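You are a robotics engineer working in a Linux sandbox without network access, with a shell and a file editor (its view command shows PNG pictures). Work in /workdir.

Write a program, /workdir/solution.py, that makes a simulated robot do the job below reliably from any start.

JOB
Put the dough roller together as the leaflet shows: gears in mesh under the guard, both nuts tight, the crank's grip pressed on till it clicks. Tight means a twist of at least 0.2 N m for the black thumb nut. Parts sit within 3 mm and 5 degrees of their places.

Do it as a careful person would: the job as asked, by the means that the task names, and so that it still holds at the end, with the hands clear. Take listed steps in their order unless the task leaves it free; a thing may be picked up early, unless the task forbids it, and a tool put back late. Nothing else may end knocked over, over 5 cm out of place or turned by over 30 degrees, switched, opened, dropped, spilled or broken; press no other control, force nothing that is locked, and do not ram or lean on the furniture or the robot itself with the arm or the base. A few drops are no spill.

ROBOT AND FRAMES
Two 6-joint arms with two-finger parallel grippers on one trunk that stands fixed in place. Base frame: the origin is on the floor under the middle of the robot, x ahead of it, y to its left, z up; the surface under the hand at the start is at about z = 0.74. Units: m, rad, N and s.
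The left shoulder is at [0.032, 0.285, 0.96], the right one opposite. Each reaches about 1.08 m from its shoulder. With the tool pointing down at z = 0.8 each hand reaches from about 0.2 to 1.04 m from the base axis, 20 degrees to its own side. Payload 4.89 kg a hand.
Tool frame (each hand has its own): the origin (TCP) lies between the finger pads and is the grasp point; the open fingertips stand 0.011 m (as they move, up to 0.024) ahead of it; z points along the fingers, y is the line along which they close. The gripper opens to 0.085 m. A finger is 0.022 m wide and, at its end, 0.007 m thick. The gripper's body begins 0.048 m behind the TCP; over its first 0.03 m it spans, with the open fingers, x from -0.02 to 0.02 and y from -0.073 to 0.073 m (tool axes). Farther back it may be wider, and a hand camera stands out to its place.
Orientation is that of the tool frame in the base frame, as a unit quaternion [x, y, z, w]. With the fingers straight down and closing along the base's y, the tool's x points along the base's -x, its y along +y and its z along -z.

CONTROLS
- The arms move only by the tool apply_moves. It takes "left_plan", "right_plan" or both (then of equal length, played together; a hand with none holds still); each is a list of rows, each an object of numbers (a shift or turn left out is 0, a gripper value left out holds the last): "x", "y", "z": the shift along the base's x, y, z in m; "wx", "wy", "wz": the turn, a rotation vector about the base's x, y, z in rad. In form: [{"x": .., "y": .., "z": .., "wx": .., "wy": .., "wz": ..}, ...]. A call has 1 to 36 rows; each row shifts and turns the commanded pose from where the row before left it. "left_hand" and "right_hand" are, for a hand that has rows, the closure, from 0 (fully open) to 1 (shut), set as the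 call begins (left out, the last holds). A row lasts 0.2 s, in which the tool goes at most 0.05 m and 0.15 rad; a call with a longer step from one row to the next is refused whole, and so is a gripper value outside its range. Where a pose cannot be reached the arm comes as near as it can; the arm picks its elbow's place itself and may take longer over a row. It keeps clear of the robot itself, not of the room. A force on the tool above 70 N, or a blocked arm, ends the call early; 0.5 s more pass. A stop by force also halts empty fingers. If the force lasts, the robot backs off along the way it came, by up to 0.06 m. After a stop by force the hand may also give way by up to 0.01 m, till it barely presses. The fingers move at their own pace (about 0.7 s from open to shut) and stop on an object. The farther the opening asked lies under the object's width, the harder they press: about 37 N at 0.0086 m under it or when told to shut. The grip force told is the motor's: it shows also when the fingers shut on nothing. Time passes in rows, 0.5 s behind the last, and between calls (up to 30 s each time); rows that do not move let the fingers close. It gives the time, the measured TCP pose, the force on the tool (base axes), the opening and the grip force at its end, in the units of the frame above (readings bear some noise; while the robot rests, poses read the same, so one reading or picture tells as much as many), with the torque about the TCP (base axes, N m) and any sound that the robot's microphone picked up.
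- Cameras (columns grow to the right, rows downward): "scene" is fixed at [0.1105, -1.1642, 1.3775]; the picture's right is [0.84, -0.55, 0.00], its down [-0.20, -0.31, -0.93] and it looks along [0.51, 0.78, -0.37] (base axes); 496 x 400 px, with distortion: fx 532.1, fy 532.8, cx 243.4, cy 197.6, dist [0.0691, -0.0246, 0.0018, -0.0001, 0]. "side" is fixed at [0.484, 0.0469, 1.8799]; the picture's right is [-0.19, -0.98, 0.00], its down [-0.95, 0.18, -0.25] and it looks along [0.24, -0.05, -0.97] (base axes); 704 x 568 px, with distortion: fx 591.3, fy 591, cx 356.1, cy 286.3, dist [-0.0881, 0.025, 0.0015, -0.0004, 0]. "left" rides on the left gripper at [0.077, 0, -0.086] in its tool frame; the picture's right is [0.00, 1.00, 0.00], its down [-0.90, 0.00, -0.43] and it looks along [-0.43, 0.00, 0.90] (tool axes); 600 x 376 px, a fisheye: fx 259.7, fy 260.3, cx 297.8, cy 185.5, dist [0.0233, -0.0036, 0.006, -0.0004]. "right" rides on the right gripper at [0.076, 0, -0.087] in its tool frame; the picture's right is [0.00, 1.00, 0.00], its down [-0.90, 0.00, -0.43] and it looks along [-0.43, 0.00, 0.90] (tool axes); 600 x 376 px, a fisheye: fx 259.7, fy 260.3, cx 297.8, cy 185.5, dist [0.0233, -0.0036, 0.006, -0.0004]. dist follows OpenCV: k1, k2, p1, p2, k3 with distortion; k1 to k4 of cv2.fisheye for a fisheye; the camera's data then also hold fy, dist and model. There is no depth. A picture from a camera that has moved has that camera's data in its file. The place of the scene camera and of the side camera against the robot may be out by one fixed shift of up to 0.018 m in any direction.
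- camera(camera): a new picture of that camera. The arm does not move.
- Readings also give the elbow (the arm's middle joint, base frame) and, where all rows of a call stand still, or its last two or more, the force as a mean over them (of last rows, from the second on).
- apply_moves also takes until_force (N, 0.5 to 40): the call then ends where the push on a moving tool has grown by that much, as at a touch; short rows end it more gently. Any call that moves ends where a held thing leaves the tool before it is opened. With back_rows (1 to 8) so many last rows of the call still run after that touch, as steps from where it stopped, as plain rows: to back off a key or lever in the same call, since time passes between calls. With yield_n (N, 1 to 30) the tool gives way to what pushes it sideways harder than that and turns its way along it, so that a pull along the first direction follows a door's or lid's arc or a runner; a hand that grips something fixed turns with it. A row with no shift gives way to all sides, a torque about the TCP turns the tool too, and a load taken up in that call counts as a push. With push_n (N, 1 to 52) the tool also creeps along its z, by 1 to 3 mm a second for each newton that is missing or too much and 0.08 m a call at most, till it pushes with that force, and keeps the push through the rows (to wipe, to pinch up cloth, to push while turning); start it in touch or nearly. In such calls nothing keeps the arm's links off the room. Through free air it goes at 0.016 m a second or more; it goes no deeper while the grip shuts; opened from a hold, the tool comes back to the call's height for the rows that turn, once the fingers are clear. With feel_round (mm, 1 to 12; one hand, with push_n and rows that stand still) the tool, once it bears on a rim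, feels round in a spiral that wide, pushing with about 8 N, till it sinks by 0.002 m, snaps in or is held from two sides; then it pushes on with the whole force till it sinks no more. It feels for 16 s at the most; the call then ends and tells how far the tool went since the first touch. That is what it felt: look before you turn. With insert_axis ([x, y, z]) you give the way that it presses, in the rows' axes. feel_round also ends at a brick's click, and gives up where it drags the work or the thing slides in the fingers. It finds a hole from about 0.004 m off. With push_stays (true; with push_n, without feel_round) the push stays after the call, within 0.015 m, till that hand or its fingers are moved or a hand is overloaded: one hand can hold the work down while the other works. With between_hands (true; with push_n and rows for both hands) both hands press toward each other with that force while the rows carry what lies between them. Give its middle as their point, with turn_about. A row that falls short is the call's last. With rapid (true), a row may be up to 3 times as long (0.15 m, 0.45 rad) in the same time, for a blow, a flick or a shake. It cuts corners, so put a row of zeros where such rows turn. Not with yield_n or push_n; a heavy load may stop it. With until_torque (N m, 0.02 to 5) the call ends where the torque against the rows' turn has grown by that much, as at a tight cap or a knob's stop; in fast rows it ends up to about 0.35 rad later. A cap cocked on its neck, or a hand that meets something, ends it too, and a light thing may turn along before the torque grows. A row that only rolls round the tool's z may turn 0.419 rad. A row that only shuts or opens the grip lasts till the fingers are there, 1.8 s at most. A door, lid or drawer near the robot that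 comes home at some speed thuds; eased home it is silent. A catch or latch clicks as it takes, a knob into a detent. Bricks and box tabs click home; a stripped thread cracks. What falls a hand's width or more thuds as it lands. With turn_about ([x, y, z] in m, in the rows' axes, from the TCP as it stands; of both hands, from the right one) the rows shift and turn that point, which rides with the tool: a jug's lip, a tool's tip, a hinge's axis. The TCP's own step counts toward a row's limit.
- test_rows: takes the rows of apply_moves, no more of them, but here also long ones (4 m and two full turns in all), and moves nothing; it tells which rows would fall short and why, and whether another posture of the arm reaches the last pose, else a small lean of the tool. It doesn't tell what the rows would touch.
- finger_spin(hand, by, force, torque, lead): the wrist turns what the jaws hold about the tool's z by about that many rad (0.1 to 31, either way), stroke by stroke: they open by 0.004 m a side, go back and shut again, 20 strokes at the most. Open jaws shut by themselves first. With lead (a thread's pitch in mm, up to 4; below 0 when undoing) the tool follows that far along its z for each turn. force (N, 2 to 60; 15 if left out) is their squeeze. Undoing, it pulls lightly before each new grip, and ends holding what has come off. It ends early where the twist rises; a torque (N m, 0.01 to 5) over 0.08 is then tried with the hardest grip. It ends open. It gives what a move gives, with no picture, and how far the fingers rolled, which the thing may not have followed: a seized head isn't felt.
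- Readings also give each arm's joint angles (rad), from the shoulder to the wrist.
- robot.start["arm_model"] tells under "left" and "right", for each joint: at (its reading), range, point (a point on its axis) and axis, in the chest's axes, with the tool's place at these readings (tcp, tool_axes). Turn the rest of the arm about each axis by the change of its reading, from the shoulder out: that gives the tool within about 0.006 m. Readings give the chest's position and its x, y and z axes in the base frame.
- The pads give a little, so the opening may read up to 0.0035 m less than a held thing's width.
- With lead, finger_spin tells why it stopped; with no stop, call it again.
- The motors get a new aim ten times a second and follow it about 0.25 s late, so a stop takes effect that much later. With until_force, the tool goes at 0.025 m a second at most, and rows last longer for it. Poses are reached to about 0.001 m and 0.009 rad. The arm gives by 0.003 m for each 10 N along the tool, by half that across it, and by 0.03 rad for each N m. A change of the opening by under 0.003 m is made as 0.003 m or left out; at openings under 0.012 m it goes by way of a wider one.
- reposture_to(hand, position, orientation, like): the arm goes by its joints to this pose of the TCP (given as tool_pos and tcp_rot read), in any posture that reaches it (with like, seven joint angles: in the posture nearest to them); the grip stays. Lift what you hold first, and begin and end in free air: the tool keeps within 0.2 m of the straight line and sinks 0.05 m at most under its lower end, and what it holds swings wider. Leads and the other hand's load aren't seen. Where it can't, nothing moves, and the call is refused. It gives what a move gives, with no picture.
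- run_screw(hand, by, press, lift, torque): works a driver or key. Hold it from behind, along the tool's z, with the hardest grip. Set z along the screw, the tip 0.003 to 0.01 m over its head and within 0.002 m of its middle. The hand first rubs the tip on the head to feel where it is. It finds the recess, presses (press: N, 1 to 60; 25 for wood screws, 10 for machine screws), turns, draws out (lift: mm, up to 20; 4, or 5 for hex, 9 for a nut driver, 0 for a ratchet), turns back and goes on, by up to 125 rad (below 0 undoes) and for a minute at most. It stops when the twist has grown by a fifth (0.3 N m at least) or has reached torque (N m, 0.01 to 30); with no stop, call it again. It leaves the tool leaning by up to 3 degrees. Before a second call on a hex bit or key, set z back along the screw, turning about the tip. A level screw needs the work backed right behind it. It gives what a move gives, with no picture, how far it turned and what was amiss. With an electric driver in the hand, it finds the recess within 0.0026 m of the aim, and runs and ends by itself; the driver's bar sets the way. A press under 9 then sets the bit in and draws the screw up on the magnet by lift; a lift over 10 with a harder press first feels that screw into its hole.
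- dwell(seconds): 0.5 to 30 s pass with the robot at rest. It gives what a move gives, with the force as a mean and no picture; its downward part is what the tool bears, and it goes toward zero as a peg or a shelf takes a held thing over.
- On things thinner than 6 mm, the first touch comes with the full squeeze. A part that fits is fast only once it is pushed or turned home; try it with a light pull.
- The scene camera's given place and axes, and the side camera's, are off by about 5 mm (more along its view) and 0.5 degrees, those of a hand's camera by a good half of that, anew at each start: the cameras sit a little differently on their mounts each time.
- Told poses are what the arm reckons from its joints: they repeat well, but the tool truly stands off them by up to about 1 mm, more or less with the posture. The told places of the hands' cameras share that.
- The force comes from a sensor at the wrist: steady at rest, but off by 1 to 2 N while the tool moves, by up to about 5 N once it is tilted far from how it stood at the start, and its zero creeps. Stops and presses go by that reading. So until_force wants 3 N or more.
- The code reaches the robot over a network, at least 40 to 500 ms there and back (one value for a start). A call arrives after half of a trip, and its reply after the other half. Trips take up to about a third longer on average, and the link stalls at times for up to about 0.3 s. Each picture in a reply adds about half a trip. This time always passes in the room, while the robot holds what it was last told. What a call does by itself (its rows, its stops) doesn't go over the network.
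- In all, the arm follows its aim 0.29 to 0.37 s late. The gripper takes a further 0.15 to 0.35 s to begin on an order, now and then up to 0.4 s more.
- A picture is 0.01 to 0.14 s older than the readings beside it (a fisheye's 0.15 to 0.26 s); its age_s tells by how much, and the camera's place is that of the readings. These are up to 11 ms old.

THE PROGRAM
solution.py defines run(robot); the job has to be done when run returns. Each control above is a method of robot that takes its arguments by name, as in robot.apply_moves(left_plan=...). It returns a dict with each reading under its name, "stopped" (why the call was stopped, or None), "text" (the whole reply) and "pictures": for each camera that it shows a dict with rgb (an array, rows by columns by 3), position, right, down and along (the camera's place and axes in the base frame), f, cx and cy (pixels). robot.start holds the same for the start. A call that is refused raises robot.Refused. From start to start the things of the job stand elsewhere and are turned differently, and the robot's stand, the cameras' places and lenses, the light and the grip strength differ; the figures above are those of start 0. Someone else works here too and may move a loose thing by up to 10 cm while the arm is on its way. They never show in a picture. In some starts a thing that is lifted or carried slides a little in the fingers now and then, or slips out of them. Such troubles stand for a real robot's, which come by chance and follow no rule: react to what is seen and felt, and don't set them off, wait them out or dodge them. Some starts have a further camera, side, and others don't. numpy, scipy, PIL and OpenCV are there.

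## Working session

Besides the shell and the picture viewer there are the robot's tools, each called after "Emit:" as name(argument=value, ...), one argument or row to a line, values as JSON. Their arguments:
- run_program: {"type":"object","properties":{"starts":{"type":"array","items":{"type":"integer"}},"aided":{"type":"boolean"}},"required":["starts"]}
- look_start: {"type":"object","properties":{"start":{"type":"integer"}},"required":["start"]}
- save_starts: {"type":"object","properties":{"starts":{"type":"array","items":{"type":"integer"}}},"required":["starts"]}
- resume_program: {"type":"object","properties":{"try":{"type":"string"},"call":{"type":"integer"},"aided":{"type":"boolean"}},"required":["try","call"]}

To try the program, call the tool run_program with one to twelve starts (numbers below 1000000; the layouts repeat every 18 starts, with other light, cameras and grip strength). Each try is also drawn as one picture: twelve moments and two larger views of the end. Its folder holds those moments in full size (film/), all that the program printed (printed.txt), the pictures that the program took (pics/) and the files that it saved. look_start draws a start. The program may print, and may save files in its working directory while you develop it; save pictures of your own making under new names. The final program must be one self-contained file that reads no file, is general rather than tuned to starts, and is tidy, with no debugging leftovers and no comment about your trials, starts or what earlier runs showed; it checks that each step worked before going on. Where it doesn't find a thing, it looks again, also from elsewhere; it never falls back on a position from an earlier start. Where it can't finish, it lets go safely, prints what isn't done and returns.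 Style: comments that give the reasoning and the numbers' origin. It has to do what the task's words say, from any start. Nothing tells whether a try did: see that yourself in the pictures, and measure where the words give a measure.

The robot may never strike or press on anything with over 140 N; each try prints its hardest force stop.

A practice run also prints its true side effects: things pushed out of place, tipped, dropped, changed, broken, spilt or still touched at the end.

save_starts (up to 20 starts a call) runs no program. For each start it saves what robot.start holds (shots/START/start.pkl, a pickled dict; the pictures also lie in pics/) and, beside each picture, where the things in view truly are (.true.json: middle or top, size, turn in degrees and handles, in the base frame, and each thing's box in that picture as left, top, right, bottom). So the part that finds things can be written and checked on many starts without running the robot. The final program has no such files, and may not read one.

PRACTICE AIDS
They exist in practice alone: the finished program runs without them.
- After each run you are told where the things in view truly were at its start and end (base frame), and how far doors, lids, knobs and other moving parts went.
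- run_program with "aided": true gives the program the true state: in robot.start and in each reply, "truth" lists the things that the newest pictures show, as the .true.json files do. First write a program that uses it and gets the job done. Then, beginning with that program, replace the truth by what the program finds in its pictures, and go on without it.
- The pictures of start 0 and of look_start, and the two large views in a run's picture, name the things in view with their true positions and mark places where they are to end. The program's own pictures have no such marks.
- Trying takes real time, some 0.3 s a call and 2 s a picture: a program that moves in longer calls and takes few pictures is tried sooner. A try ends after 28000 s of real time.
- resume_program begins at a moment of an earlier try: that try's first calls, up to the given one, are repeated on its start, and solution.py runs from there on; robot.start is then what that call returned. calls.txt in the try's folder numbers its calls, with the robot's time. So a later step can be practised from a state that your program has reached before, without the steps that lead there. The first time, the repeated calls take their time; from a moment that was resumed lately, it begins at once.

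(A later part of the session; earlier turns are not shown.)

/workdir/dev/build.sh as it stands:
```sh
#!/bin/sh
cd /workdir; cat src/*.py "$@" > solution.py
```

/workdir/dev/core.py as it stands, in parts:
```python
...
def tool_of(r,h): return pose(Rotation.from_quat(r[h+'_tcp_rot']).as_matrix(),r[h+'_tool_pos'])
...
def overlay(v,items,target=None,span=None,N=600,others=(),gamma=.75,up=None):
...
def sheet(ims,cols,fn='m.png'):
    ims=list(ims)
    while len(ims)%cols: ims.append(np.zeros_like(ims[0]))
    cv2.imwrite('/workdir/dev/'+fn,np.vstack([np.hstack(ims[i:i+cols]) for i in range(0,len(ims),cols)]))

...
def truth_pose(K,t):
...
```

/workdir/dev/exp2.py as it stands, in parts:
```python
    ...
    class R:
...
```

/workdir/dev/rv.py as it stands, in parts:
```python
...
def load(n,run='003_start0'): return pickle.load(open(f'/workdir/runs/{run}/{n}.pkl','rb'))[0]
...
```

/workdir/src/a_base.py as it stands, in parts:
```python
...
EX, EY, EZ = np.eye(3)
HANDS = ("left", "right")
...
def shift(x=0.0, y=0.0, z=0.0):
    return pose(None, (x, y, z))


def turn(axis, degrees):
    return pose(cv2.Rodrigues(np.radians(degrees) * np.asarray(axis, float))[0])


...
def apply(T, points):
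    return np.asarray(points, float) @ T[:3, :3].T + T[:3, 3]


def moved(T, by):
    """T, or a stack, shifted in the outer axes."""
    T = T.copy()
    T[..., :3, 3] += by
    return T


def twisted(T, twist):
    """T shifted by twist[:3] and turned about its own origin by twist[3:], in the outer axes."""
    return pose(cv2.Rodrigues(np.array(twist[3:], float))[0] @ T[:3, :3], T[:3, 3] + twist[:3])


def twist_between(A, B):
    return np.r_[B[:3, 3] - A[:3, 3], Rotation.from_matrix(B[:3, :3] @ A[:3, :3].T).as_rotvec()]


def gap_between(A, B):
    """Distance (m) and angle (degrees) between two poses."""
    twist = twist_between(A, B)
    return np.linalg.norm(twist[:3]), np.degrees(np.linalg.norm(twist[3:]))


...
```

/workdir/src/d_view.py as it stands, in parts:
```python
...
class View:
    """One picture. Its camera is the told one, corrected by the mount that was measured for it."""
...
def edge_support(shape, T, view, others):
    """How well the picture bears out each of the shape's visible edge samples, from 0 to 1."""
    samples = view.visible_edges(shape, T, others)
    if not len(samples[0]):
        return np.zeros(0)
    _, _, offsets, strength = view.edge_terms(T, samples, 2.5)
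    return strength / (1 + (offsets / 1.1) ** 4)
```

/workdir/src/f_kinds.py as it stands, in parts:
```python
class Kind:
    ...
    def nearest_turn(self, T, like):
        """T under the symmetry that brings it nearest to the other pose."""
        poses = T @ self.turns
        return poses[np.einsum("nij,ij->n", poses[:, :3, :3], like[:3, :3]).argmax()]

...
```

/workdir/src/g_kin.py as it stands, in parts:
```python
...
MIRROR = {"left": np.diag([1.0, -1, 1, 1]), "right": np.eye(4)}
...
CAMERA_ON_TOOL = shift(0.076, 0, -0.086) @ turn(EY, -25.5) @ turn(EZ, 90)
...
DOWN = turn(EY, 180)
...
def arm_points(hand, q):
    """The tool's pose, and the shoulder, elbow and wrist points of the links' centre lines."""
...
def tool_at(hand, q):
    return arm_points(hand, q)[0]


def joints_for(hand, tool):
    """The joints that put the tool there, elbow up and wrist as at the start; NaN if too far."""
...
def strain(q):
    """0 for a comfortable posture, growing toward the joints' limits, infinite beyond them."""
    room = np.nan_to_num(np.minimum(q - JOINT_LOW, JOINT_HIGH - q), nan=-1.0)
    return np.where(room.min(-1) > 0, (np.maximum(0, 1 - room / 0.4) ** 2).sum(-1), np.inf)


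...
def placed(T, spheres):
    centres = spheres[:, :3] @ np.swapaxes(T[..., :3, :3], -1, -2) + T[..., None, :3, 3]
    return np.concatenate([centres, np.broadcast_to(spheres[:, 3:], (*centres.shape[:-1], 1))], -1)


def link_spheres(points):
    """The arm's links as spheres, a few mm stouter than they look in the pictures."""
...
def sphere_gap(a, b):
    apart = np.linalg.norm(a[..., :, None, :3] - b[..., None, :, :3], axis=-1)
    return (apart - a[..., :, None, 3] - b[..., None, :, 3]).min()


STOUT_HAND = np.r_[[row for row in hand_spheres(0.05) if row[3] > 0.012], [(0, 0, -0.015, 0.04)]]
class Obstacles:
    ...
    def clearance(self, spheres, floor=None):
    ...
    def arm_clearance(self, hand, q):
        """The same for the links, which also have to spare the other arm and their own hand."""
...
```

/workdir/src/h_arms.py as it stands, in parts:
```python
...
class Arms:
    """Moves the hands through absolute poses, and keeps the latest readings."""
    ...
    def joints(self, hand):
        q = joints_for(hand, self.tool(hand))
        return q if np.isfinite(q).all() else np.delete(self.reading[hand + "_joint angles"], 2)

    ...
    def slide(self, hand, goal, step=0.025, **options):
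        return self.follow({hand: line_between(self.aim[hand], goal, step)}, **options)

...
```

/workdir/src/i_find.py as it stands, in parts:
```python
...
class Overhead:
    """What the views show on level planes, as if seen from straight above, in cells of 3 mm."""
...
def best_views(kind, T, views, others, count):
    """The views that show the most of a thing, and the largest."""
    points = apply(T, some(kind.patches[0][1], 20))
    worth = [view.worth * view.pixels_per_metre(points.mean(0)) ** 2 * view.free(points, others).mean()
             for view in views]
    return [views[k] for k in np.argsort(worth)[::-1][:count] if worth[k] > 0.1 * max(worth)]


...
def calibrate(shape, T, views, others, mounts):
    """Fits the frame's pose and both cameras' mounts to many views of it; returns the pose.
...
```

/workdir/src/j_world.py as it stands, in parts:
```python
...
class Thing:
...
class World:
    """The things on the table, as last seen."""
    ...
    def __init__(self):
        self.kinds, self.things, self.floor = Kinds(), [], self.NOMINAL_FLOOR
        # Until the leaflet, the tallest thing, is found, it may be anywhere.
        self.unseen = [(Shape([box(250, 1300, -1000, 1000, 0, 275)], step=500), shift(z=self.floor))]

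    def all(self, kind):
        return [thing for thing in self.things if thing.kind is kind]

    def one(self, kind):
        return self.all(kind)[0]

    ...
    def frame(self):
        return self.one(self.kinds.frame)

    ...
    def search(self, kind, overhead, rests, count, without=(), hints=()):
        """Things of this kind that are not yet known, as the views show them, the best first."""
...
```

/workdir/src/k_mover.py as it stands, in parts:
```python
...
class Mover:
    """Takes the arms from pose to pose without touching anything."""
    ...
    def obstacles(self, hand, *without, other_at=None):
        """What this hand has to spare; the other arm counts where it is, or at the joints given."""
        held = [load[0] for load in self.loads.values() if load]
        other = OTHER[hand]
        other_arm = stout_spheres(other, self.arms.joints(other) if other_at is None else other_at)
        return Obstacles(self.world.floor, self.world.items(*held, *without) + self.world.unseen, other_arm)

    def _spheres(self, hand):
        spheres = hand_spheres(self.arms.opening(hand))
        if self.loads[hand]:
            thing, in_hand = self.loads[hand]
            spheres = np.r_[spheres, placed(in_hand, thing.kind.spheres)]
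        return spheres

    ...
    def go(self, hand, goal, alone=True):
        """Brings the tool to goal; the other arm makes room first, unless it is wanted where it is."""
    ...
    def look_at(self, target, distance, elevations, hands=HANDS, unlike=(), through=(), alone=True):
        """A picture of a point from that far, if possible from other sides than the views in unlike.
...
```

```bash
cd /workdir; cat dev/core.py dev/det.py dev/exp2.py dev/truth.py dev/c0.py; cat runs/007_start3/printed.txt | tail -20; ls runs/007_start3 shots/0 shots/0/pics; nproc; free -g
```

```text
import glob,pickle,json
for _f in sorted(x.split('/')[-1][:-3] for x in glob.glob('/workdir/src/*.py')): exec(compile(open(f'/workdir/src/{_f}.py').read(),_f,'exec'))
def tool_of(r,h): return pose(Rotation.from_quat(r[h+'_tcp_rot']).as_matrix(),r[h+'_tool_pos'])
S0=pickle.load(open('/workdir/shots/0/start.pkl','rb'))
NOM={h:inverse(tool_of(S0,h))@View(h,S0['pictures'][h],{}).told for h in HANDS}
def loadv(fn,mounts):
    p,r=pickle.load(open(fn,'rb')); tag=fn.split('/')[-1][:-4]
    h='right' if tag[:2] in('gd','bd') or tag in('t_top','t_c','pl_top') else 'left'
    v=View(h,p,mounts,None,.085); v.tool=v.told@inverse(NOM[h]); v.tag=tag; return v
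def overlay(v,items,target=None,span=None,N=600,others=(),gamma=.75,up=None):
    eye=v.camera[:3,3]
    if target is None: target=apply(items[0][1],items[0][0].middle)
    if span is None: span=items[0][0].radius*2.3
    d=unit(target-eye)
    if up is None: up=EZ if d[2]>-.95 else EX
    r=unit(np.cross(d,up)); dn=np.cross(d,r); g=(np.arange(N)-N/2+.5)*span/N
    uv=v.project(target+g[None,:,None]*r+g[:,None,None]*dn).astype(np.float32)
    im=cv2.remap(v.rgb,uv[...,0],uv[...,1],cv2.INTER_CUBIC); im=np.ascontiguousarray((255*(im/255.)**gamma).astype(np.uint8)[...,::-1])
    for k,(sh,T) in enumerate(items):
        P,_=v.visible_edges(sh,T,[o for o in list(items)+list(others) if o[1] is not T]); Y=apply(T,P)-eye
        s=np.linalg.norm(target-eye)/np.maximum(Y@d,1e-3); q=np.c_[(Y@r)*s,(Y@dn)*s]*N/span+N/2-.5
        for x in q[(np.abs(q)<2*N).all(1)]: cv2.circle(im,tuple(int(a) for a in x*16),17,[(0,255,0),(255,0,255),(0,0,255),(255,255,0)][k%4],-1,cv2.LINE_AA,4)
    cv2.putText(im,getattr(v,'tag',''),(5,18),0,.6,(0,255,255),2); return im
def sheet(ims,cols,fn='m.png'):
    ims=list(ims)
    while len(ims)%cols: ims.append(np.zeros_like(ims[0]))
    cv2.imwrite('/workdir/dev/'+fn,np.vstack([np.hstack(ims[i:i+cols]) for i in range(0,len(ims),cols)]))

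np.set_printoptions(precision=2,suppress=True,linewidth=170)
def truth_pose(K,t):
    n=t['name'];c=np.array(t['centre']);Z=lambda a:shift(c[0],c[1],.74)@turn(EZ,t['yaw']+a)
    if 'frame' in n:return K.frame,Z(0)@K.frame.first_rest
    if 'bronze' in n:return K.bronze,Z(0)@K.bronze.first_rest
    if 'keeper' in n:return K.keeper,Z(0)@K.keeper.first_rest
    if 'thumb' in n:return K.nut,Z(0)@K.nut.first_rest
    if 'dough' in n:return K.table,Z(0)@K.table.first_rest
    if 'top plate' in n:return K.plate,Z(0)@K.plate.first_rest
    if 'roller crank' in n:return K.crank,Z(180)@K.crank.first_rest
    if 'guard' in n:return K.guard,Z(0)@K.guard.rests[0 if t['tilt']<45 else 1]
    if 'walnut' in n:return K.grip,Z(0)@K.grip.first_rest
    if 'long' in n:return K.drive,Z(-156)@K.drive.first_rest
    if 'short' in n:return K.top,Z(-159)@K.top.first_rest
    if 'board' in n and t['size'][0]>.2:return K.board,Z(0)@K.board.first_rest
    return None,None
exec(open('/workdir/dev/core.py').read())
import time,sys
K=Kinds();ims=[]
for s in map(int,sys.argv[1:]):
    log,tr=pickle.load(open(f'runs/005_start{s}/log.pkl','rb'))
    M={h:np.eye(4) for h in HANDS}
    vs=[View(h,p,M,T,o) for h,tag,p,T,o in log]
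    items=[x for x in (truth_pose(K,t) for t in tr) if x[0]]
    t0=time.time();O=Overhead(vs,.74,(.15,-.75),(1.15,.85));print('start',s)
    found=[]
    for k,n in [(K.frame,1),(K.leaflet,1),(K.guard,1),(K.plate,1),(K.top,2),(K.table,2),(K.bronze,2),(K.grip,1),(K.nut,2),(K.keeper,2),(K.crank,1),(K.rack,1),(K.board,1)]:
        t=time.time();oth=[(a.shape,b) for a,b in found]
        def free(p):
            ok=np.ones(len(p),bool)
            if k not in(K.rack,K.board):
                for sh,T in oth: ok&=sh.distance(apply(inverse(T),p))>.008
            return ok
        P=[p for r in ([k.first_rest]+(k.rests[1:3] if k is K.guard else [])) for p in O.proposals(k,r,n+2,free)]
        P=sorted(P,key=lambda p:-p[0])[:n+2]
        R=[]
        for sc,T in P:
            bv=best_views(k,T,vs,oth,4)
            R.append((*refine(k,T,bv,oth,8),sc))
        R.sort(key=lambda r:-r[1]*r[3]);out=[]
        for T,q,lead,sc in R:
            ds=[(np.linalg.norm(apply(T,k.shape.middle)-apply(b,k.shape.middle)),b) for a,b in items if a is k or (k is K.top and a is K.drive)]
            d,b=min(ds,key=lambda x:x[0]) if ds else (1,T)
            out.append(f'{q:.2f}/{sc:.2f}/{min(lead,999):.0f}'+(f'*({d*1e3:.0f},{gap_between(k.nearest_turn(T,b),b)[1]:.0f})' if d<.02 else ''))
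        found+=[(k,r[0]) for r in R[:n]]
        print(f'  {k.name:14s} {time.time()-t:.1f}s',*out)
    print(time.time()-t0)
    L=found[1][1]
    for v in best_views(K.leaflet,L,vs,[],2): ims.append(overlay(v,[(K.leaflet.shape,L)],N=450,span=.6,gamma=1.5))
sheet(ims,4)
import pickle,time
def run(robot):
    t0=time.process_time();arms=Arms(robot);W=World();mv=Mover(arms,W);K=W.kinds;views=[];raw=[]
    cam=robot.camera
    class R:
        Refused=robot.Refused
        def __getattr__(s,n): return getattr(robot,n)
        def camera(s,**k): r=cam(**k);raw.append(r['pictures'][k['camera']]);return r
    arms.robot=R()
    for h in HANDS: arms.slide(h,moved(arms.aim[h],(0,0,max(0,1.12-arms.aim[h][2,3]))),.04)
    for h in HANDS:
        for x,y,lean,roll in[(.42,.42,0,0),(.62,.46,0,-70),(.78,.38,15,-130),(.78,.1,15,140),(.62,.12,0,60),(.42,.1,0,0)]:
            T=MIRROR[h]@shift(x,-y,1.12)@turn(EY,-lean)@turn(EZ,-roll)@DOWN@MIRROR[h]
            mv.go(h,T);views.append(arms.look(h))
    O=Overhead(views,W.floor,*W.AREA)
    for k,n in[(K.frame,2),(K.leaflet,8)]: W.things+=W.search(k,O,[k.first_rest],n)[:1]
    W.unseen=[]
    for h in HANDS[::-1]:
        own=[]
        for i in range(6): own.append(mv.look_at(W.frame.middle,.33,(40,60,80),(h,),own,[W.frame]))
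        views+=own
    pickle.dump(([(v.name,p,v.tool,v.opening) for v,p in zip(views,raw)],robot.start['truth'],[t.pose for t in W.things]),open('log.pkl','wb'))
    print(round(time.process_time()-t0),[round(t.quality,2) for t in W.things])
import json,glob,numpy as np
def things(i):
    out=[]
    for c in ['side','scene','left','right']:
        try: d=json.load(open(f'/workdir/shots/{i}/pics/000_{c}.true.json'))
        except Exception: continue
        for t in d['things']:
            if not any(o['name']==t['name'] and o['centre']==t['centre'] for o in out): out.append(t)
    return sorted(out,key=lambda t:t['name'])
if __name__=='__main__':
    T=[things(i) for i in range(18)]
    names=sorted({t['name'] for x in T for t in x})
    for n in names:
        print(n,{tuple(t['size']) for x in T for t in x if t['name']==n},{k for x in T for t in x if t['name']==n for k in t}-{'name','centre','size','yaw','tilt','foot_top_z','box'})
        print('   ',' | '.join(f"{i}:"+';'.join(f"{t['centre'][0]:.2f},{t['centre'][1]:.2f},{t['yaw']:.0f}"+(f",t{t['tilt']}" if t['tilt'] else '') for t in x if t['name']==n) for i,x in enumerate(T)))
    print([[t['foot_top_z'] for t in x if 'frame' in t['name']] for x in T])
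exec(open('/workdir/dev/core.py').read())
M0,O0=pickle.load(open('/workdir/dev/fit2.pkl','rb'))
V0={f.split('/')[-1][:-4]:loadv(f,M0) for f in glob.glob('/workdir/runs/003_start0/*.pkl')}
Traceback (most recent call last):
  File "solution.py", line 1403, in run
    mv.go(h,T);views.append(arms.look(h))
    ~~~~~^^^^^
  File "solution.py", line 1341, in go
    self.park(OTHER[hand])
    ~~~~~~~~~^^^^^^^^^^^^^
  File "solution.py", line 1359, in park
    self.go(hand, tool_at(hand, self.parked), alone=False)
    ~~~~~~~^^^^^^^^^^^^^^^^^^^^^^^^^^^^^^^^^^^^^^^^^^^^^^^
  File "solution.py", line 1348, in go
    for posture in self.route(hand, joints):
                   ~~~~~~~~~~^^^^^^^^^^^^^^
  File "solution.py", line 1336, in route
    raise Setback("there is no free way for the arm")
<run_path>.Setback: there is no free way for the arm
runs/007_start3:
calls.txt
film
film.png
pics
printed.txt
solution.py

shots/0:
pics
start.pkl

shots/0/pics:
000_left.json
000_left.png
000_left.true.json
000_right.json
000_right.png
000_right.true.json
000_scene.json
000_scene.png
000_scene.true.json
000_side.json
000_side.png
000_side.true.json
2
               total        used        free      shared  buff/cache   available
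Mem:               3           0           3           0           0           3
Swap:              0           0           0
```

View /workdir/start0/pics/000_side.png

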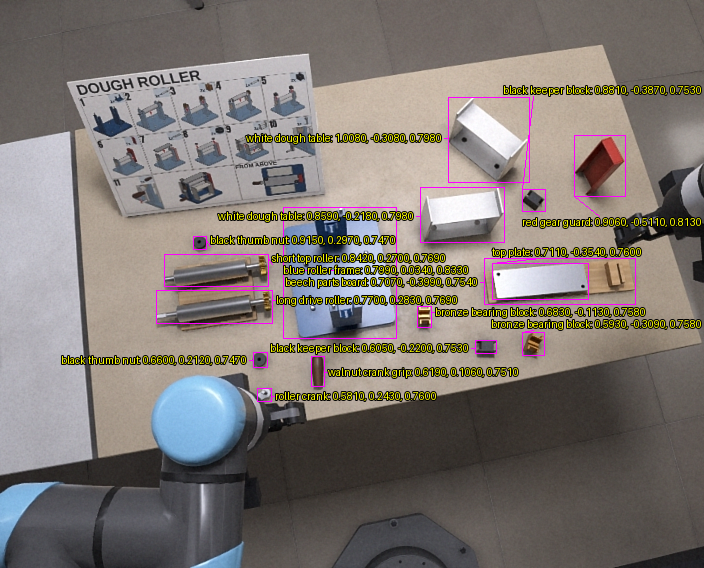

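View /workdir/start0/pics/000_scene.png

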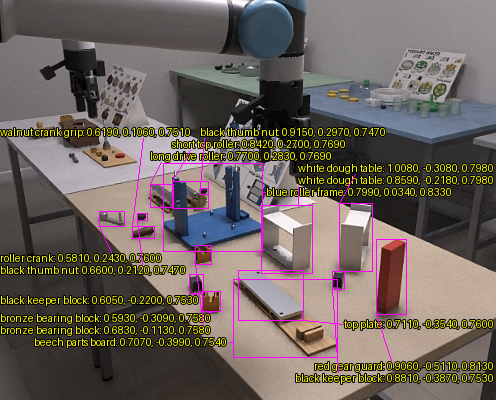

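```bash
cd /workdir; cat > dev/mock.py <<'EOF'
exec(open('/workdir/dev/core.py').read())
import sys; sys.path.insert(0,'/workdir/dev')
from truth import things as truth_things
class Mock:
    class Refused(Exception): pass
    def __init__(s,n):
        s.start=pickle.load(open(f'/workdir/shots/{n}/start.pkl','rb')); s.T={h:tool_of(s.start,h) for h in HANDS}; s.w={h:.085 for h in HANDS}
        s.rows=0; s.calls=0; s.pics=0; s.start['truth']=truth_things(n)
    def reading(s):
        r={'stopped':None,'text':''}
        for h in HANDS:
            r[h+'_tool_pos']=s.T[h][:3,3].copy(); r[h+'_tcp_rot']=Rotation.from_matrix(s.T[h][:3,:3]).as_quat(); r[h+'_grip_width']=s.w[h]; r[h+'_wrist_force']=np.zeros(3); r[h+'_moment']=np.zeros(3)
            r[h+'_joint angles']=np.insert(joints_for(h,s.T[h]),2,0)
        return r
    def apply_moves(s,**k):
        s.calls+=1
        for h in HANDS:
            if h+'_hand' in k: s.w[h]=.085*(1-k[h+'_hand'])
            for row in k.get(h+'_plan',[]):
                t=np.array([row[a] for a in('x','y','z','wx','wy','wz')])
                assert np.linalg.norm(t[:3])<=.05 and np.linalg.norm(t[3:])<=.15,t
                s.T[h]=twisted(s.T[h],t)
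                assert np.isfinite(joints_for(h,s.T[h])).all()
        s.rows+=max(len(k.get(h+'_plan',[])) for h in HANDS)
        return s.reading()
    def camera(s,camera):
        s.pics+=1;p=dict(s.start['pictures'][camera]); C=s.T[camera]@CAMERA_ON_TOOL
        p.update(position=C[:3,3],right=C[:3,0],down=C[:3,1],along=C[:3,2]); return {'pictures':{camera:p}}
EOF
cat > dev/t.py <<'EOF'
exec(open('/workdir/dev/mock.py').read())
r=Mock(3);arms=Arms(r);W=World();mv=Mover(arms,W)
for h in HANDS: arms.slide(h,moved(arms.aim[h],(0,0,max(0,1.12-arms.aim[h][2,3]))),.04)
h='right';ob=mv.obstacles(h);sp=mv._spheres(h)
for q in arms.joints(h),mv.parked:
    print(q,strain(q),ob.clearance(placed(tool_at(h,q),sp)),ob.arm_clearance(h,q))
    tool,pts=arm_points(h,q);L=link_spheres(pts);print(ob.clearance(L),sphere_gap(L[:12],placed(tool,STOUT_HAND)),pts)
EOF
python3 dev/t.py
```

```text
[0.33 0.17 1.44 1.62 1.57 0.33] 0.0 0.06 0.06
0.06 0.23312820037603157 [[ 0.02 -0.29  0.96]
 [ 0.08 -0.27  1.38]
 [ 0.13 -0.4   1.38]
 [ 0.5  -0.27  1.36]
 [ 0.5  -0.29  1.36]
 [ 0.44 -0.15  1.36]
 [ 0.55 -0.11  1.36]]
[-1.14 -0.48  1.78  1.3   1.57 -1.14] 0.0 0.06 -0.00027817488
-0.00027817488 0.20098098025400027 [[ 0.19 -0.36  0.96]
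 [ 0.1  -0.18  1.34]
 [-0.02 -0.24  1.34]
 [ 0.14 -0.59  1.44]
 [ 0.12 -0.59  1.44]
 [ 0.25 -0.51  1.44]
 [ 0.3  -0.62  1.44]]
```

```bash
cd /workdir; sed -i 's/box(250, 1300, -1000, 1000, 0, 275)/box(290, 1300, -1000, 1000, 0, 275)/' src/j_world.py
cat > dev/t.py <<'EOF'
exec(open('/workdir/dev/mock.py').read())
import time
for s in range(18):
  t0=time.time()
  r=Mock(s);arms=Arms(r);W=World();mv=Mover(arms,W);K=W.kinds
  try:
    for h in HANDS: arms.slide(h,moved(arms.aim[h],(0,0,max(0,1.12-arms.aim[h][2,3]))),.04)
    for h in HANDS:
        for x,y,lean,roll in[(.42,.42,0,0),(.62,.46,0,-70),(.78,.38,15,-130),(.78,.1,15,140),(.62,.12,0,60),(.42,.1,0,0)]:
            T=MIRROR[h]@shift(x,-y,1.12)@turn(EY,-lean)@turn(EZ,-roll)@DOWN@MIRROR[h]
            mv.go(h,T)
    a=r.rows
    W.things=[Thing(*truth_pose(K,t)) for t in r.start['truth'] if 'frame' in t['name']];W.unseen=[]
    for h in HANDS[::-1]:
        own=[]
        for i in range(6): own.append(mv.look_at(W.frame.middle,.33,(40,60,80),(h,),own,[W.frame]))
    print(s,a,r.rows,r.calls,round(time.time()-t0,1))
  except Setback as e: print(s,e,h,x,y)
print([t['name'] for t in r.start['truth']])
EOF
python3 dev/t.py
```

```text
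0 236 514 31 0.8
1 233 511 31 0.8
2 237 572 32 0.8
3 240 524 32 0.8
4 240 556 32 0.8
5 234 547 32 0.7
6 242 564 32 0.8
7 240 533 31 0.8
8 235 546 33 0.9
9 237 533 32 0.8
10 236 514 31 0.8
11 237 556 32 0.8
12 240 566 32 0.9
13 237 551 31 0.8
14 233 518 31 0.8
15 236 545 31 0.8
16 239 572 33 0.8
17 236 533 31 0.7
['beech parts board', 'black keeper block', 'black keeper block', 'black thumb nut', 'black thumb nut', 'blue roller frame', 'bronze bearing block', 'bronze bearing block', 'long drive roller', 'red gear guard', 'roller crank', 'short top roller', 'top plate', 'walnut crank grip', 'white dough table', 'white dough table']
```

```bash
cd /workdir; sed -i "s/robot.start\['truth'\]/None/" dev/exp2.py; dev/build.sh dev/exp2.py
```

```text
(no output)
```

Emit:
run_program(
  starts=[3,5,7,13],
)

```text
start 3: the program ran to its end; ended at 134 s after 55 calls; force stops 0; side effects: none; picture: runs/008_start3/film.png
truly, at the start (base frame, m): blue roller frame middle [0.822, 0.039, 0.833], turned 16.0 degrees; long drive roller middle [0.831, -0.222, 0.769], turned -105.0 degrees; short top roller middle [0.758, -0.223, 0.769], turned -102.0 degrees; top plate middle [0.795, 0.315, 0.76], turned 90.0 degrees; red gear guard middle [0.865, 0.269, 0.813], turned 163.0 degrees; bronze bearing block middle [0.558, 0.315, 0.758], turned 137.0 degrees; black keeper block middle [0.884, 0.564, 0.753], turned 1.0 degrees; white dough table middle [0.567, 0.093, 0.798], turned -123.0 degrees; bronze bearing block middle [0.89, 0.486, 0.758], turned -15.0 degrees; black keeper block middle [0.628, 0.302, 0.753], turned 142.0 degrees; white dough table middle [0.63, 0.496, 0.798], turned -154.0 degrees; roller crank middle [0.641, -0.09, 0.76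], turned -87.0 degrees; black thumb nut middle [0.788, -0.389, 0.747], turned 79.0 degrees; black thumb nut middle [0.985, -0.125, 0.747], turned 103.0 degrees; walnut crank grip middle [0.937, -0.415, 0.751], turned 149.0 degrees; leaflet middle [0.465, -0.244, 0.873], turned 87.0 degrees
truly, at the end (base frame, m): blue roller frame middle [0.822, 0.039, 0.833], turned 16.0 degrees; long drive roller middle [0.831, -0.222, 0.769], turned -105.0 degrees; short top roller middle [0.758, -0.223, 0.769], turned -102.0 degrees; top plate middle [0.795, 0.315, 0.76], turned 90.0 degrees; red gear guard middle [0.865, 0.269, 0.813], turned 163.0 degrees; bronze bearing block middle [0.558, 0.315, 0.758], turned 137.0 degrees; black keeper block middle [0.884, 0.564, 0.753], turned 1.0 degrees; white dough table middle [0.567, 0.093, 0.798], turned -123.0 degrees; bronze bearing block middle [0.89, 0.486, 0.758], turned -15.0 degrees; black keeper block middle [0.628, 0.302, 0.753], turned 142.0 degrees; white dough table middle [0.63, 0.496, 0.798], turned -154.0 degrees; roller crank middle [0.641, -0.09, 0.76], turned -87.0 degrees; black thumb nut middle [0.788, -0.389, 0.747], turned 79.0 degrees; black thumb nut middle [0.985, -0.125, 0.747], turned 103.0 degrees; walnut crank grip middle [0.937, -0.415, 0.751], turned 149.0 degrees; beech parts board middle [0.795, 0.36, 0.754], turned 90.0 degrees
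5 [np.float64(0.42), np.float64(0.31)]

start 5: the program ran to its end; ended at 157 s after 56 calls; force stops 0; side effects: none; picture: runs/008_start5/film.png
truly, at the start (base frame, m): blue roller frame middle [0.549, 0.045, 0.833], turned -1.0 degrees; long drive roller middle [0.536, 0.402, 0.769], turned 72.0 degrees; short top roller middle [0.609, 0.399, 0.769], turned 75.0 degrees; top plate middle [0.46, -0.185, 0.76], turned -86.0 degrees; red gear guard middle [0.332, -0.357, 0.751], turned 177.0 degrees; bronze bearing block middle [0.336, -0.218, 0.758], turned -167.0 degrees; black keeper block middle [0.368, -0.271, 0.753], turned 178.0 degrees; white dough table middle [0.73, -0.286, 0.798], turned 169.0 degrees; bronze bearing block middle [0.643, -0.127, 0.758], turned -8.0 degrees; black keeper block middle [0.325, -0.139, 0.753], turned 19.0 degrees; white dough table middle [0.665, -0.443, 0.798], turned -40.0 degrees; roller crank middle [0.446, 0.489, 0.76], turned -76.0 degrees; black thumb nut middle [0.647, 0.183, 0.747], turned 95.0 degrees; black thumb nut middle [0.613, 0.259, 0.747], turned 163.0 degrees; walnut crank grip middle [0.691, 0.317, 0.751], turned -139.0 degrees; beech parts board middle [0.463, -0.23, 0.754], turned -86.0 degrees
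truly, at the end (base frame, m): blue roller frame middle [0.549, 0.045, 0.833], turned -1.0 degrees; long drive roller middle [0.536, 0.402, 0.769], turned 72.0 degrees; short top roller middle [0.609, 0.399, 0.769], turned 75.0 degrees; top plate middle [0.46, -0.185, 0.76], turned -86.0 degrees; red gear guard middle [0.332, -0.357, 0.751], turned 177.0 degrees; bronze bearing block middle [0.336, -0.218, 0.758], turned -167.0 degrees; black keeper block middle [0.368, -0.271, 0.753], turned 178.0 degrees; white dough table middle [0.73, -0.286, 0.798], turned 169.0 degrees; bronze bearing block middle [0.643, -0.127, 0.758], turned -8.0 degrees; black keeper block middle [0.325, -0.139, 0.753], turned 19.0 degrees; white dough table middle [0.665, -0.443, 0.798], turned -40.0 degrees; roller crank middle [0.446, 0.489, 0.76], turned -76.0 degrees; black thumb nut middle [0.647, 0.183, 0.747], turned 95.0 degrees; black thumb nut middle [0.613, 0.259, 0.747], turned 163.0 degrees; walnut crank grip middle [0.691, 0.317, 0.751], turned -139.0 degrees; beech parts board middle [0.572, 0.403, 0.748], turned -84.0 degrees
5 [np.float64(0.43), np.float64(0.36)]

start 7: the program ran to its end; ended at 138 s after 55 calls; force stops 0; side effects: none; picture: runs/008_start7/film.png
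truly, at the start (base frame, m): blue roller frame middle [0.613, 0.129, 0.833], turned 26.0 degrees; long drive roller middle [0.614, 0.44, 0.769], turned 63.0 degrees; short top roller middle [0.685, 0.424, 0.769], turned 65.0 degrees; top plate middle [0.527, -0.185, 0.76], turned -94.0 degrees; red gear guard middle [0.384, -0.102, 0.813], turned 165.0 degrees; bronze bearing block middle [0.39, -0.212, 0.758], turned -89.0 degrees; black keeper block middle [0.643, -0.147, 0.753], turned 171.0 degrees; white dough table middle [0.815, -0.18, 0.798], turned -82.0 degrees; bronze bearing block middle [0.385, 0.117, 0.758], turned -12.0 degrees; black keeper block middle [0.411, 0.055, 0.753], turned -132.0 degrees; white dough table middle [0.701, -0.366, 0.798], turned 24.0 degrees; roller crank middle [0.515, 0.345, 0.76], turned -170.0 degrees; black thumb nut middle [0.369, 0.219, 0.747], turned 170.0 degrees; black thumb nut middle [0.423, 0.266, 0.747], turned 66.0 degrees; walnut crank grip middle [0.393, 0.36, 0.751], turned -50.0 degrees; beech parts board middle [0.524, -0.23, 0.754], turned -94.0 degrees
truly, at the end (base frame, m): blue roller frame middle [0.613, 0.129, 0.833], turned 26.0 degrees; long drive roller middle [0.614, 0.44, 0.769], turned 63.0 degrees; short top roller middle [0.685, 0.424, 0.769], turned 65.0 degrees; top plate middle [0.527, -0.185, 0.76], turned -94.0 degrees; red gear guard middle [0.384, -0.102, 0.813], turned 165.0 degrees; bronze bearing block middle [0.39, -0.212, 0.758], turned -89.0 degrees; black keeper block middle [0.643, -0.147, 0.753], turned 171.0 degrees; white dough table middle [0.815, -0.18, 0.798], turned -82.0 degrees; bronze bearing block middle [0.385, 0.117, 0.758], turned -12.0 degrees; black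 keeper block middle [0.411, 0.055, 0.753], turned -132.0 degrees; white dough table middle [0.701, -0.366, 0.798], turned 24.0 degrees; roller crank middle [0.515, 0.345, 0.76], turned -170.0 degrees; black thumb nut middle [0.369, 0.219, 0.747], turned 170.0 degrees; black thumb nut middle [0.423, 0.266, 0.747], turned 66.0 degrees; walnut crank grip middle [0.393, 0.36, 0.751], turned -50.0 degrees; beech parts board middle [0.649, 0.435, 0.748], turned -93.0 degrees
6 [np.float64(0.42), np.float64(0.45)]

start 13: the program ran to its end; ended at 151 s after 55 calls; force stops 0; side effects: none; picture: runs/008_start13/film.png
truly, at the start (base frame, m): blue roller frame middle [0.782, 0.064, 0.833], turned -178.0 degrees; long drive roller middle [0.794, 0.313, 0.769], turned 66.0 degrees; short top roller middle [0.866, 0.301, 0.769], turned 68.0 degrees; top plate middle [0.711, -0.3, 0.76], turned -79.0 degrees; red gear guard middle [0.823, -0.095, 0.813], turned -17.0 degrees; bronze bearing block middle [0.619, -0.078, 0.758], turned -38.0 degrees; black keeper block middle [1.017, -0.259, 0.753], turned -175.0 degrees; white dough table middle [0.955, -0.047, 0.798], turned 83.0 degrees; bronze bearing block middle [0.598, -0.18, 0.758], turned 65.0 degrees; black keeper block middle [0.575, -0.285, 0.753], turned -146.0 degrees; white dough table middle [0.93, -0.473, 0.798], turned 3.0 degrees; roller crank middle [0.651, 0.336, 0.76], turned -38.0 degrees; black thumb nut middle [0.595, 0.25, 0.747], turned 137.0 degrees; black thumb nut middle [0.741, -0.103, 0.747], turned 85.0 degrees; walnut crank grip middle [0.939, 0.342, 0.751], turned 3.0 degrees; beech parts board middle [0.719, -0.344, 0.754], turned -79.0 degrees
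truly, at the end (base frame, m): blue roller frame middle [0.782, 0.064, 0.833], turned -178.0 degrees; long drive roller middle [0.794, 0.313, 0.769], turned 66.0 degrees; short top roller middle [0.866, 0.301, 0.769], turned 68.0 degrees; top plate middle [0.711, -0.3, 0.76], turned -79.0 degrees; red gear guard middle [0.823, -0.095, 0.813], turned -17.0 degrees; bronze bearing block middle [0.619, -0.078, 0.758], turned -38.0 degrees; black keeper block middle [1.017, -0.259, 0.753], turned -175.0 degrees; white dough table middle [0.955, -0.047, 0.798], turned 83.0 degrees; bronze bearing block middle [0.598, -0.18, 0.758], turned 65.0 degrees; black keeper block middle [0.575, -0.285, 0.753], turned -146.0 degrees; white dough table middle [0.93, -0.473, 0.798], turned 3.0 degrees; roller crank middle [0.651, 0.336, 0.76], turned -38.0 degrees; black thumb nut middle [0.595, 0.25, 0.747], turned 137.0 degrees; black thumb nut middle [0.741, -0.103, 0.747], turned 85.0 degrees; walnut crank grip middle [0.939, 0.342, 0.751], turned 3.0 degrees; beech parts board middle [0.719, -0.344, 0.754], turned -79.0 degrees
6 [np.float64(0.36), np.float64(0.18)]
```

```bash
cd /workdir; cat > dev/det.py <<'EOF'
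exec(open('/workdir/dev/mock.py').read())
import time,sys
ims=[]
for s in map(int,sys.argv[1:]):
    log,_,poses=pickle.load(open(f'runs/008_start{s}/log.pkl','rb'))
    M={h:np.eye(4) for h in HANDS};W=World();K=W.kinds
    vs=[View(h,p,M,T,o) for h,p,T,o in log]
    items=[x for x in (truth_pose(K,t) for t in truth_things(s)) if x[0]]
    F=[T for k,T in items if k is K.frame][0]
    t0=time.time()
    T=calibrate(K.frame.shape,poses[0],vs[12:],[],M)
    print(s,'frame',twist_between(F,poses[0])*np.repeat([1e3,57.3],3),twist_between(F,T)*np.repeat([1e3,57.3],3),round(time.time()-t0,1))
    for h in HANDS: print('  ',h,twist_between(np.eye(4),M[h])*np.repeat([1e3,57.3],3))
    print('   slack',np.std([twist_between(np.eye(4),v.slack) for v in vs[12:]],0)*np.repeat([1e3,57.3],3))
    print('   supp',np.array([edge_support(K.frame.shape,T,v,[]).mean() for v in vs[12:]]))
    if s==13: sheet([cv2.resize(v.rgb[...,::-1],(450,282)) for v in vs],4)
EOF
python3 dev/det.py 3 5 7 13
```

```text
3 frame [-1.2   2.85  0.15 -0.01 -0.    0.12] [ 0.37  0.93  0.21  0.16 -0.1   0.04] 1.1
   left [ 0.35 -2.18 -2.68 -0.07  0.06  0.09]
   right [ 0.33 -0.84  0.06  0.01  0.44  0.05]
   slack [0.27 0.31 0.26 0.02 0.01 0.01]
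   supp [0.67 0.64 0.62 0.67 0.56 0.61 0.68 0.67 0.73 0.63 0.69 0.68]
5 frame [ 2.54 -1.38 -0.16  0.    0.03 -0.07] [ 0.79 -1.23 -0.97 -0.04 -0.07  0.19] 1.0
   left [ 2.64 -1.9  -4.72 -0.12 -0.07  0.15]
   right [ 1.16 -1.55 -1.25  0.11  0.01 -0.06]
   slack [0.25 0.27 0.21 0.02 0.01 0.01]
   supp [0.65 0.66 0.72 0.69 0.67 0.6  0.61 0.67 0.65 0.65 0.62 0.65]
7 frame [-0.82  1.85  0.14  0.02  0.01 -0.8 ] [ 0.39  0.7  -0.05  0.12 -0.07  0.04] 1.0
   left [-1.   -0.98  3.99  0.16  0.29 -0.19]
   right [ 1.98 -0.95 -0.51 -0.13  0.36  0.17]
   slack [0.16 0.18 0.14 0.01 0.01 0.01]
   supp [0.73 0.7  0.74 0.74 0.73 0.75 0.68 0.73 0.69 0.74 0.7  0.72]
13 frame [ 0.19 -1.    0.09  0.06 -0.11  0.32] [-0.18  0.95 -0.22  0.08  0.01  0.46] 1.0
   left [ 2.52  2.26 -3.37 -0.09  0.28  0.41]
   right [-2.35 -1.04 -1.36 -0.15  0.04  0.13]
   slack [0.28 0.29 0.15 0.02 0.02 0.01]
   supp [0.69 0.62 0.66 0.68 0.59 0.63 0.69 0.74 0.72 0.72 0.74 0.73]
```

View /workdir/dev/m.png

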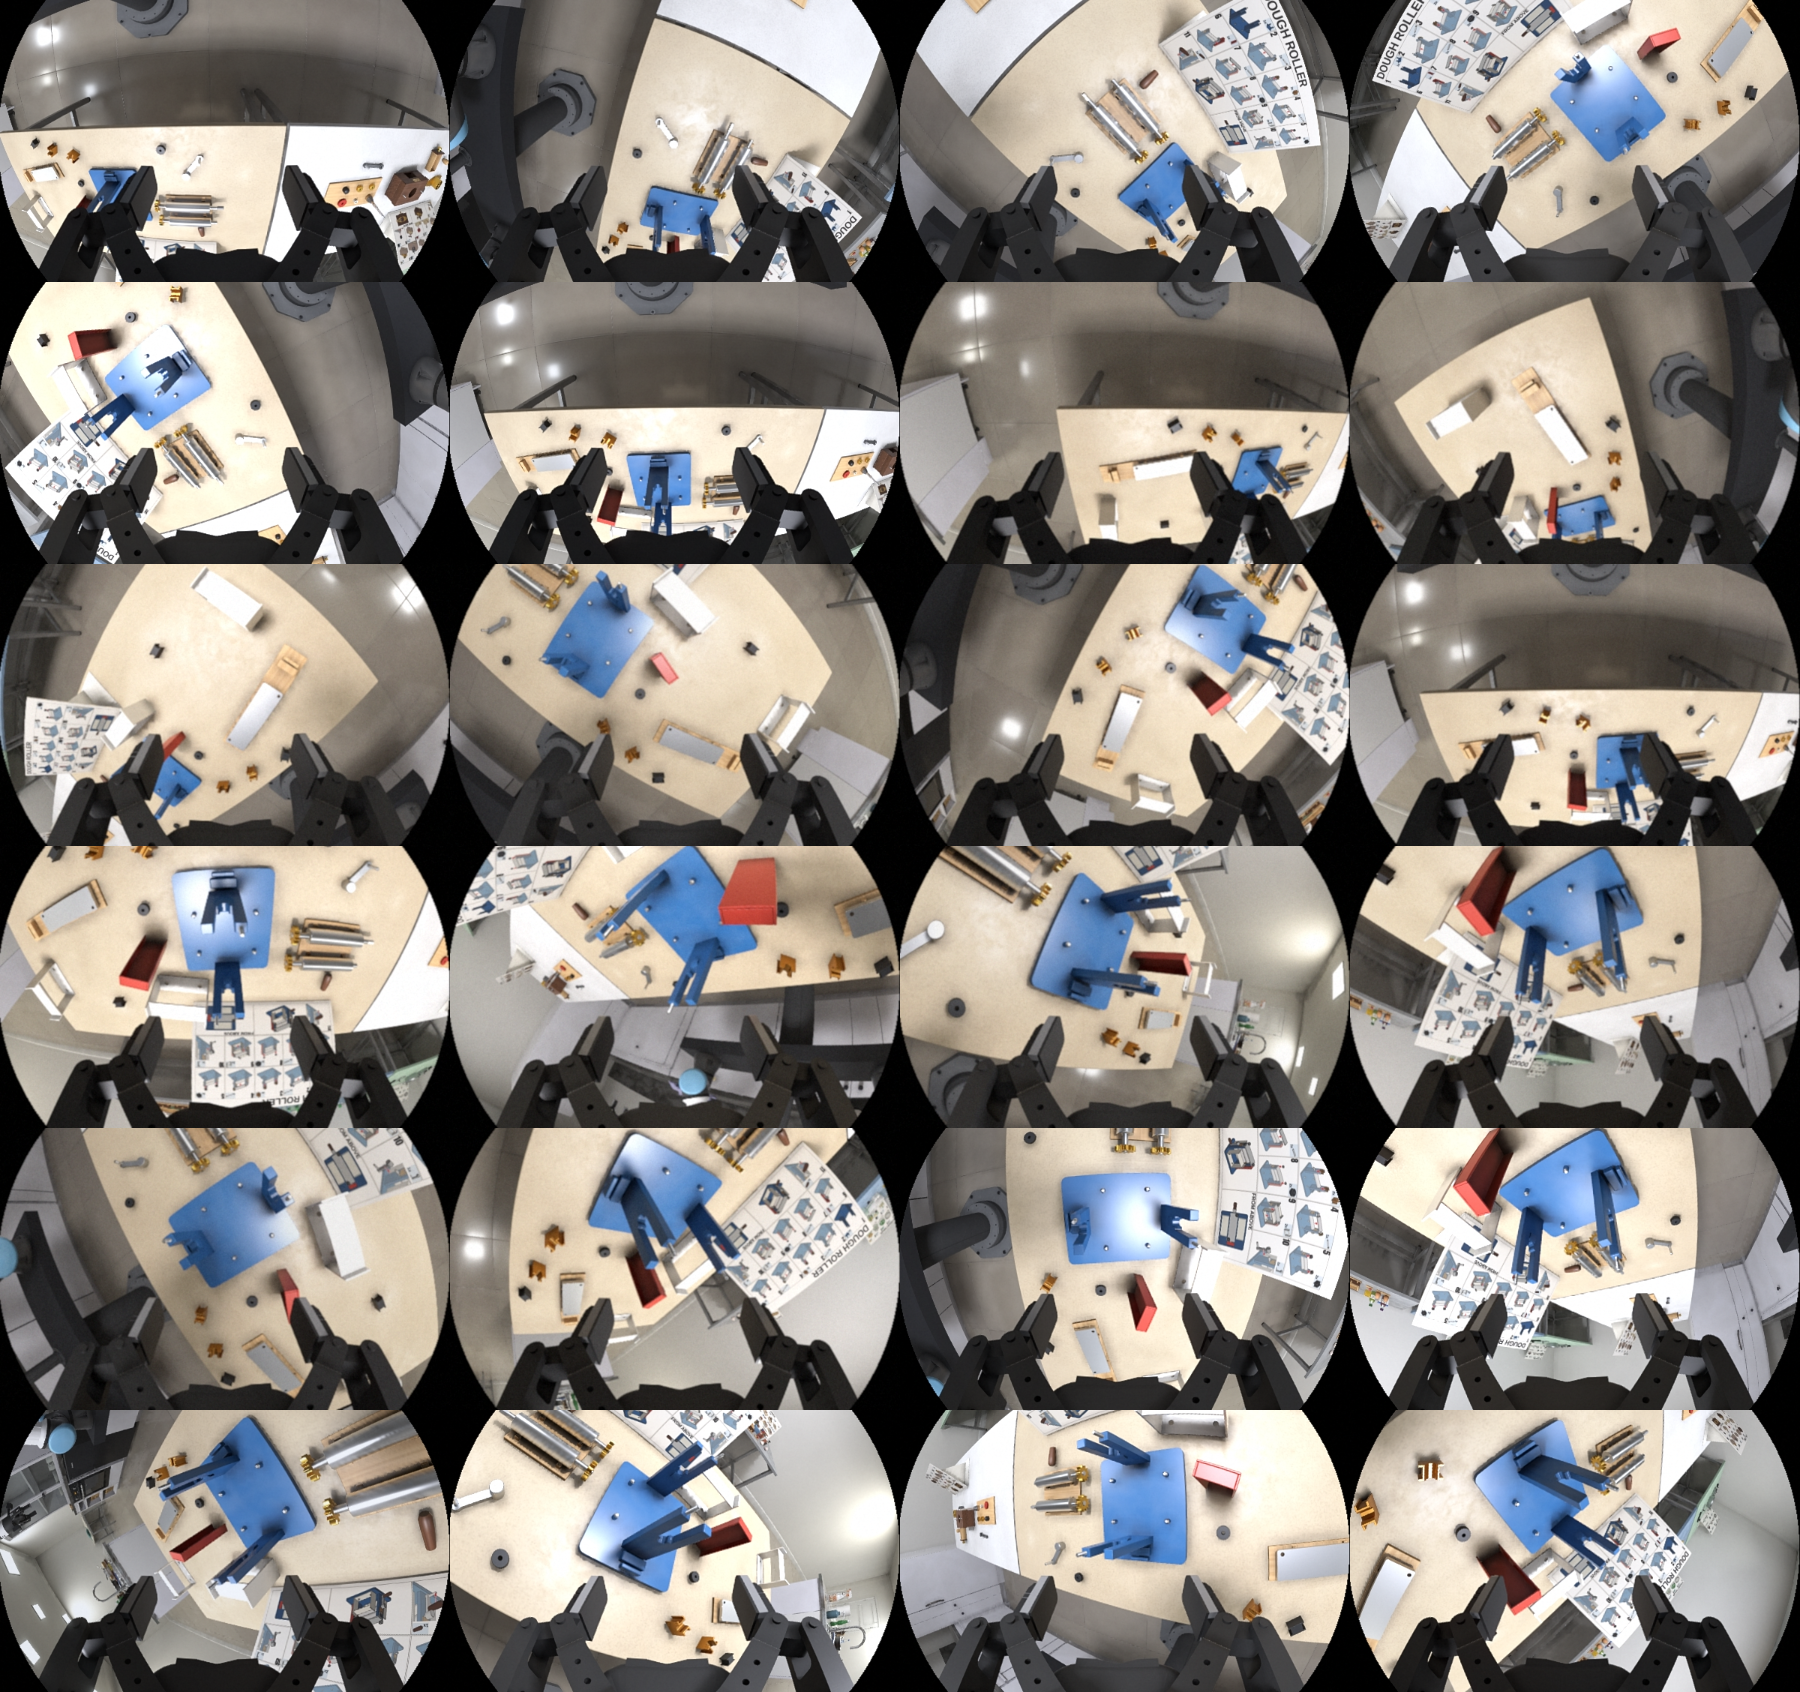

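```bash
cd /workdir; cat > dev/det.py <<'EOF'
exec(open('/workdir/dev/mock.py').read())
import time,sys,resource
ims=[]
for s in map(int,sys.argv[1:]):
    log,_,poses=pickle.load(open(f'runs/008_start{s}/log.pkl','rb'))
    M={h:np.eye(4) for h in HANDS};W=World();K=W.kinds
    vs=[View(h,p,M,T,o) for h,p,T,o in log]
    items=[x for x in (truth_pose(K,t) for t in truth_things(s)) if x[0]]
    t0=time.time()
    W.things=[Thing(K.frame,calibrate(K.frame.shape,poses[0],vs[12:],[],M))]
    O=Overhead(vs,.74,*W.AREA);print('start',s)
    for k,n in [(K.leaflet,1),(K.guard,1),(K.plate,1),(K.top,2),(K.table,2),(K.bronze,2),(K.grip,1),(K.nut,2),(K.keeper,2),(K.crank,1)]:
        t=time.time();R=W.search(k,O,[k.first_rest]+(k.rests[1:3] if k is K.guard else []),8 if k is K.leaflet else n+3);out=[]
        for th in R:
            T=th.pose
            ds=[(np.linalg.norm(apply(T,k.shape.middle)-apply(b,k.shape.middle)),b) for a,b in items if a is k or (k is K.top and a is K.drive)]
            d,b=min(ds,key=lambda x:x[0]) if ds else (1,T)
            out.append(f'{th.quality:.2f}'+(f'*({d*1e3:.0f},{gap_between(k.nearest_turn(T,b),b)[1]:.0f})' if d<.02 else ''))
        W.things+=R[:n]
        print(f'  {k.name:14s} {time.time()-t:.1f}s',*out, R[0].middle if k is K.leaflet else '')
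    print(time.time()-t0,resource.getrusage(0).ru_maxrss/1e3)
    L=W.one(K.leaflet).pose
    for v in best_views(K.leaflet,L,vs,[],2): ims.append(overlay(v,[(K.leaflet.shape,L)],N=450,span=.6,gamma=1.5))
sheet(ims,4)
EOF
python3 dev/det.py 3 5 7 13
```

```text
start 3
  leaflet        2.9s 0.33 0.29 0.24 0.22 0.19 [ 0.46 -0.25  0.87]
  guard          1.9s 0.74*(2,0) 0.24 0.17 
  top plate      0.5s 0.70*(2,0) 0.35 0.29 0.17 
  top roller     2.1s 0.41*(1,1) 0.33*(2,0) 0.12 0.09 0.08 
  dough table    1.0s 0.64*(1,0) 0.59*(2,0) 0.32 0.06 0.06 
  bronze block   0.5s 0.51*(1,0) 0.48*(1,0) 0.19 0.14 
  crank grip     0.9s 0.71*(3,171) 0.31 0.35 0.15 
  thumb nut      0.5s 0.70*(2,2) 0.66*(2,4) 0.25 0.24 0.07 
  keeper         0.4s 0.51*(1,0) 0.54*(2,1) 0.06 0.06 
  crank          0.7s 0.60*(1,1) 0.17 0.18 
12.395769596099854 255.328
start 5
  leaflet        2.5s 0.45 0.30 0.28 0.25 0.24 0.23 0.16 [0.85 0.34 0.87]
  guard          1.8s 0.75*(1,179) 0.29 0.03 
  top plate      0.5s 0.70*(1,1) 0.27 0.26 0.00 
  top roller     2.2s 0.35*(1,0) 0.34*(1,0) 0.09 0.07 
  dough table    1.0s 0.51*(1,0) 0.32 0.21 0.11 0.08 
  bronze block   0.5s 0.45*(2,0) 0.44*(1,0) 0.19 0.13 0.04 
  crank grip     0.9s 0.63*(1,171) 0.25 0.21 
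  thumb nut      0.5s 0.75*(1,5) 0.70*(2,2) 0.26 0.25 0.06 
  keeper         0.4s 0.49*(2,2) 0.47*(1,0) 0.05 0.04 0.04 
  crank          0.7s 0.52*(2,1) 0.24 0.24 0.21 
12.0333890914917 358.56
start 7
  leaflet        2.3s 0.51 0.33 0.29 0.21 0.19 0.17 [0.89 0.42 0.87]
  guard          1.7s 0.67*(1,0) 0.18 0.10 
  top plate      0.5s 0.77*(1,0) 0.27 0.21 0.00 
  top roller     2.0s 0.49*(0,0) 0.46*(2,1) 0.09 0.00 0.00 
  dough table    1.0s 0.54*(1,1) 0.55*(2,0) 0.24 0.23 
  bronze block   0.5s 0.52*(1,1) 0.50*(1,0) 0.13 
  crank grip     0.8s 0.77*(1,171) 0.35 0.34 0.20 
  thumb nut      0.5s 0.82*(1,6) 0.78*(1,5) 0.26 0.24 0.17 
  keeper         0.4s 0.54*(1,1) 0.55*(1,0) 0.08 0.05 0.04 
  crank          0.7s 0.64*(2,1) 0.24 0.22 
11.094269752502441 365.464
start 13
  leaflet        2.3s 0.33 0.32 0.32 0.13 0.12 0.12 0.11 [0.9  0.69 0.87]
  guard          1.8s 0.60*(1,0) 0.19 0.18 0.16 
  top plate      0.5s 0.81*(1,0) 0.31 0.19 
  top roller     2.1s 0.45*(1,0) 0.41*(2,2) 0.08 0.00 0.00 
  dough table    1.1s 0.61*(0,0) 0.53*(1,0) 0.18 0.16 0.15 
  bronze block   0.5s 0.52*(0,0) 0.46*(1,0) 0.10 0.06 
  crank grip     0.9s 0.77*(1,171) 0.38 0.28 
  thumb nut      0.5s 0.82*(1,5) 0.74*(1,2) 0.23 0.23 0.10 
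  keeper         0.4s 0.52*(1,0) 0.44*(1,1) 0.07 0.05 0.04 
  crank          0.7s 0.58*(1,0) 0.23 0.23 
11.753986358642578 374.32
```

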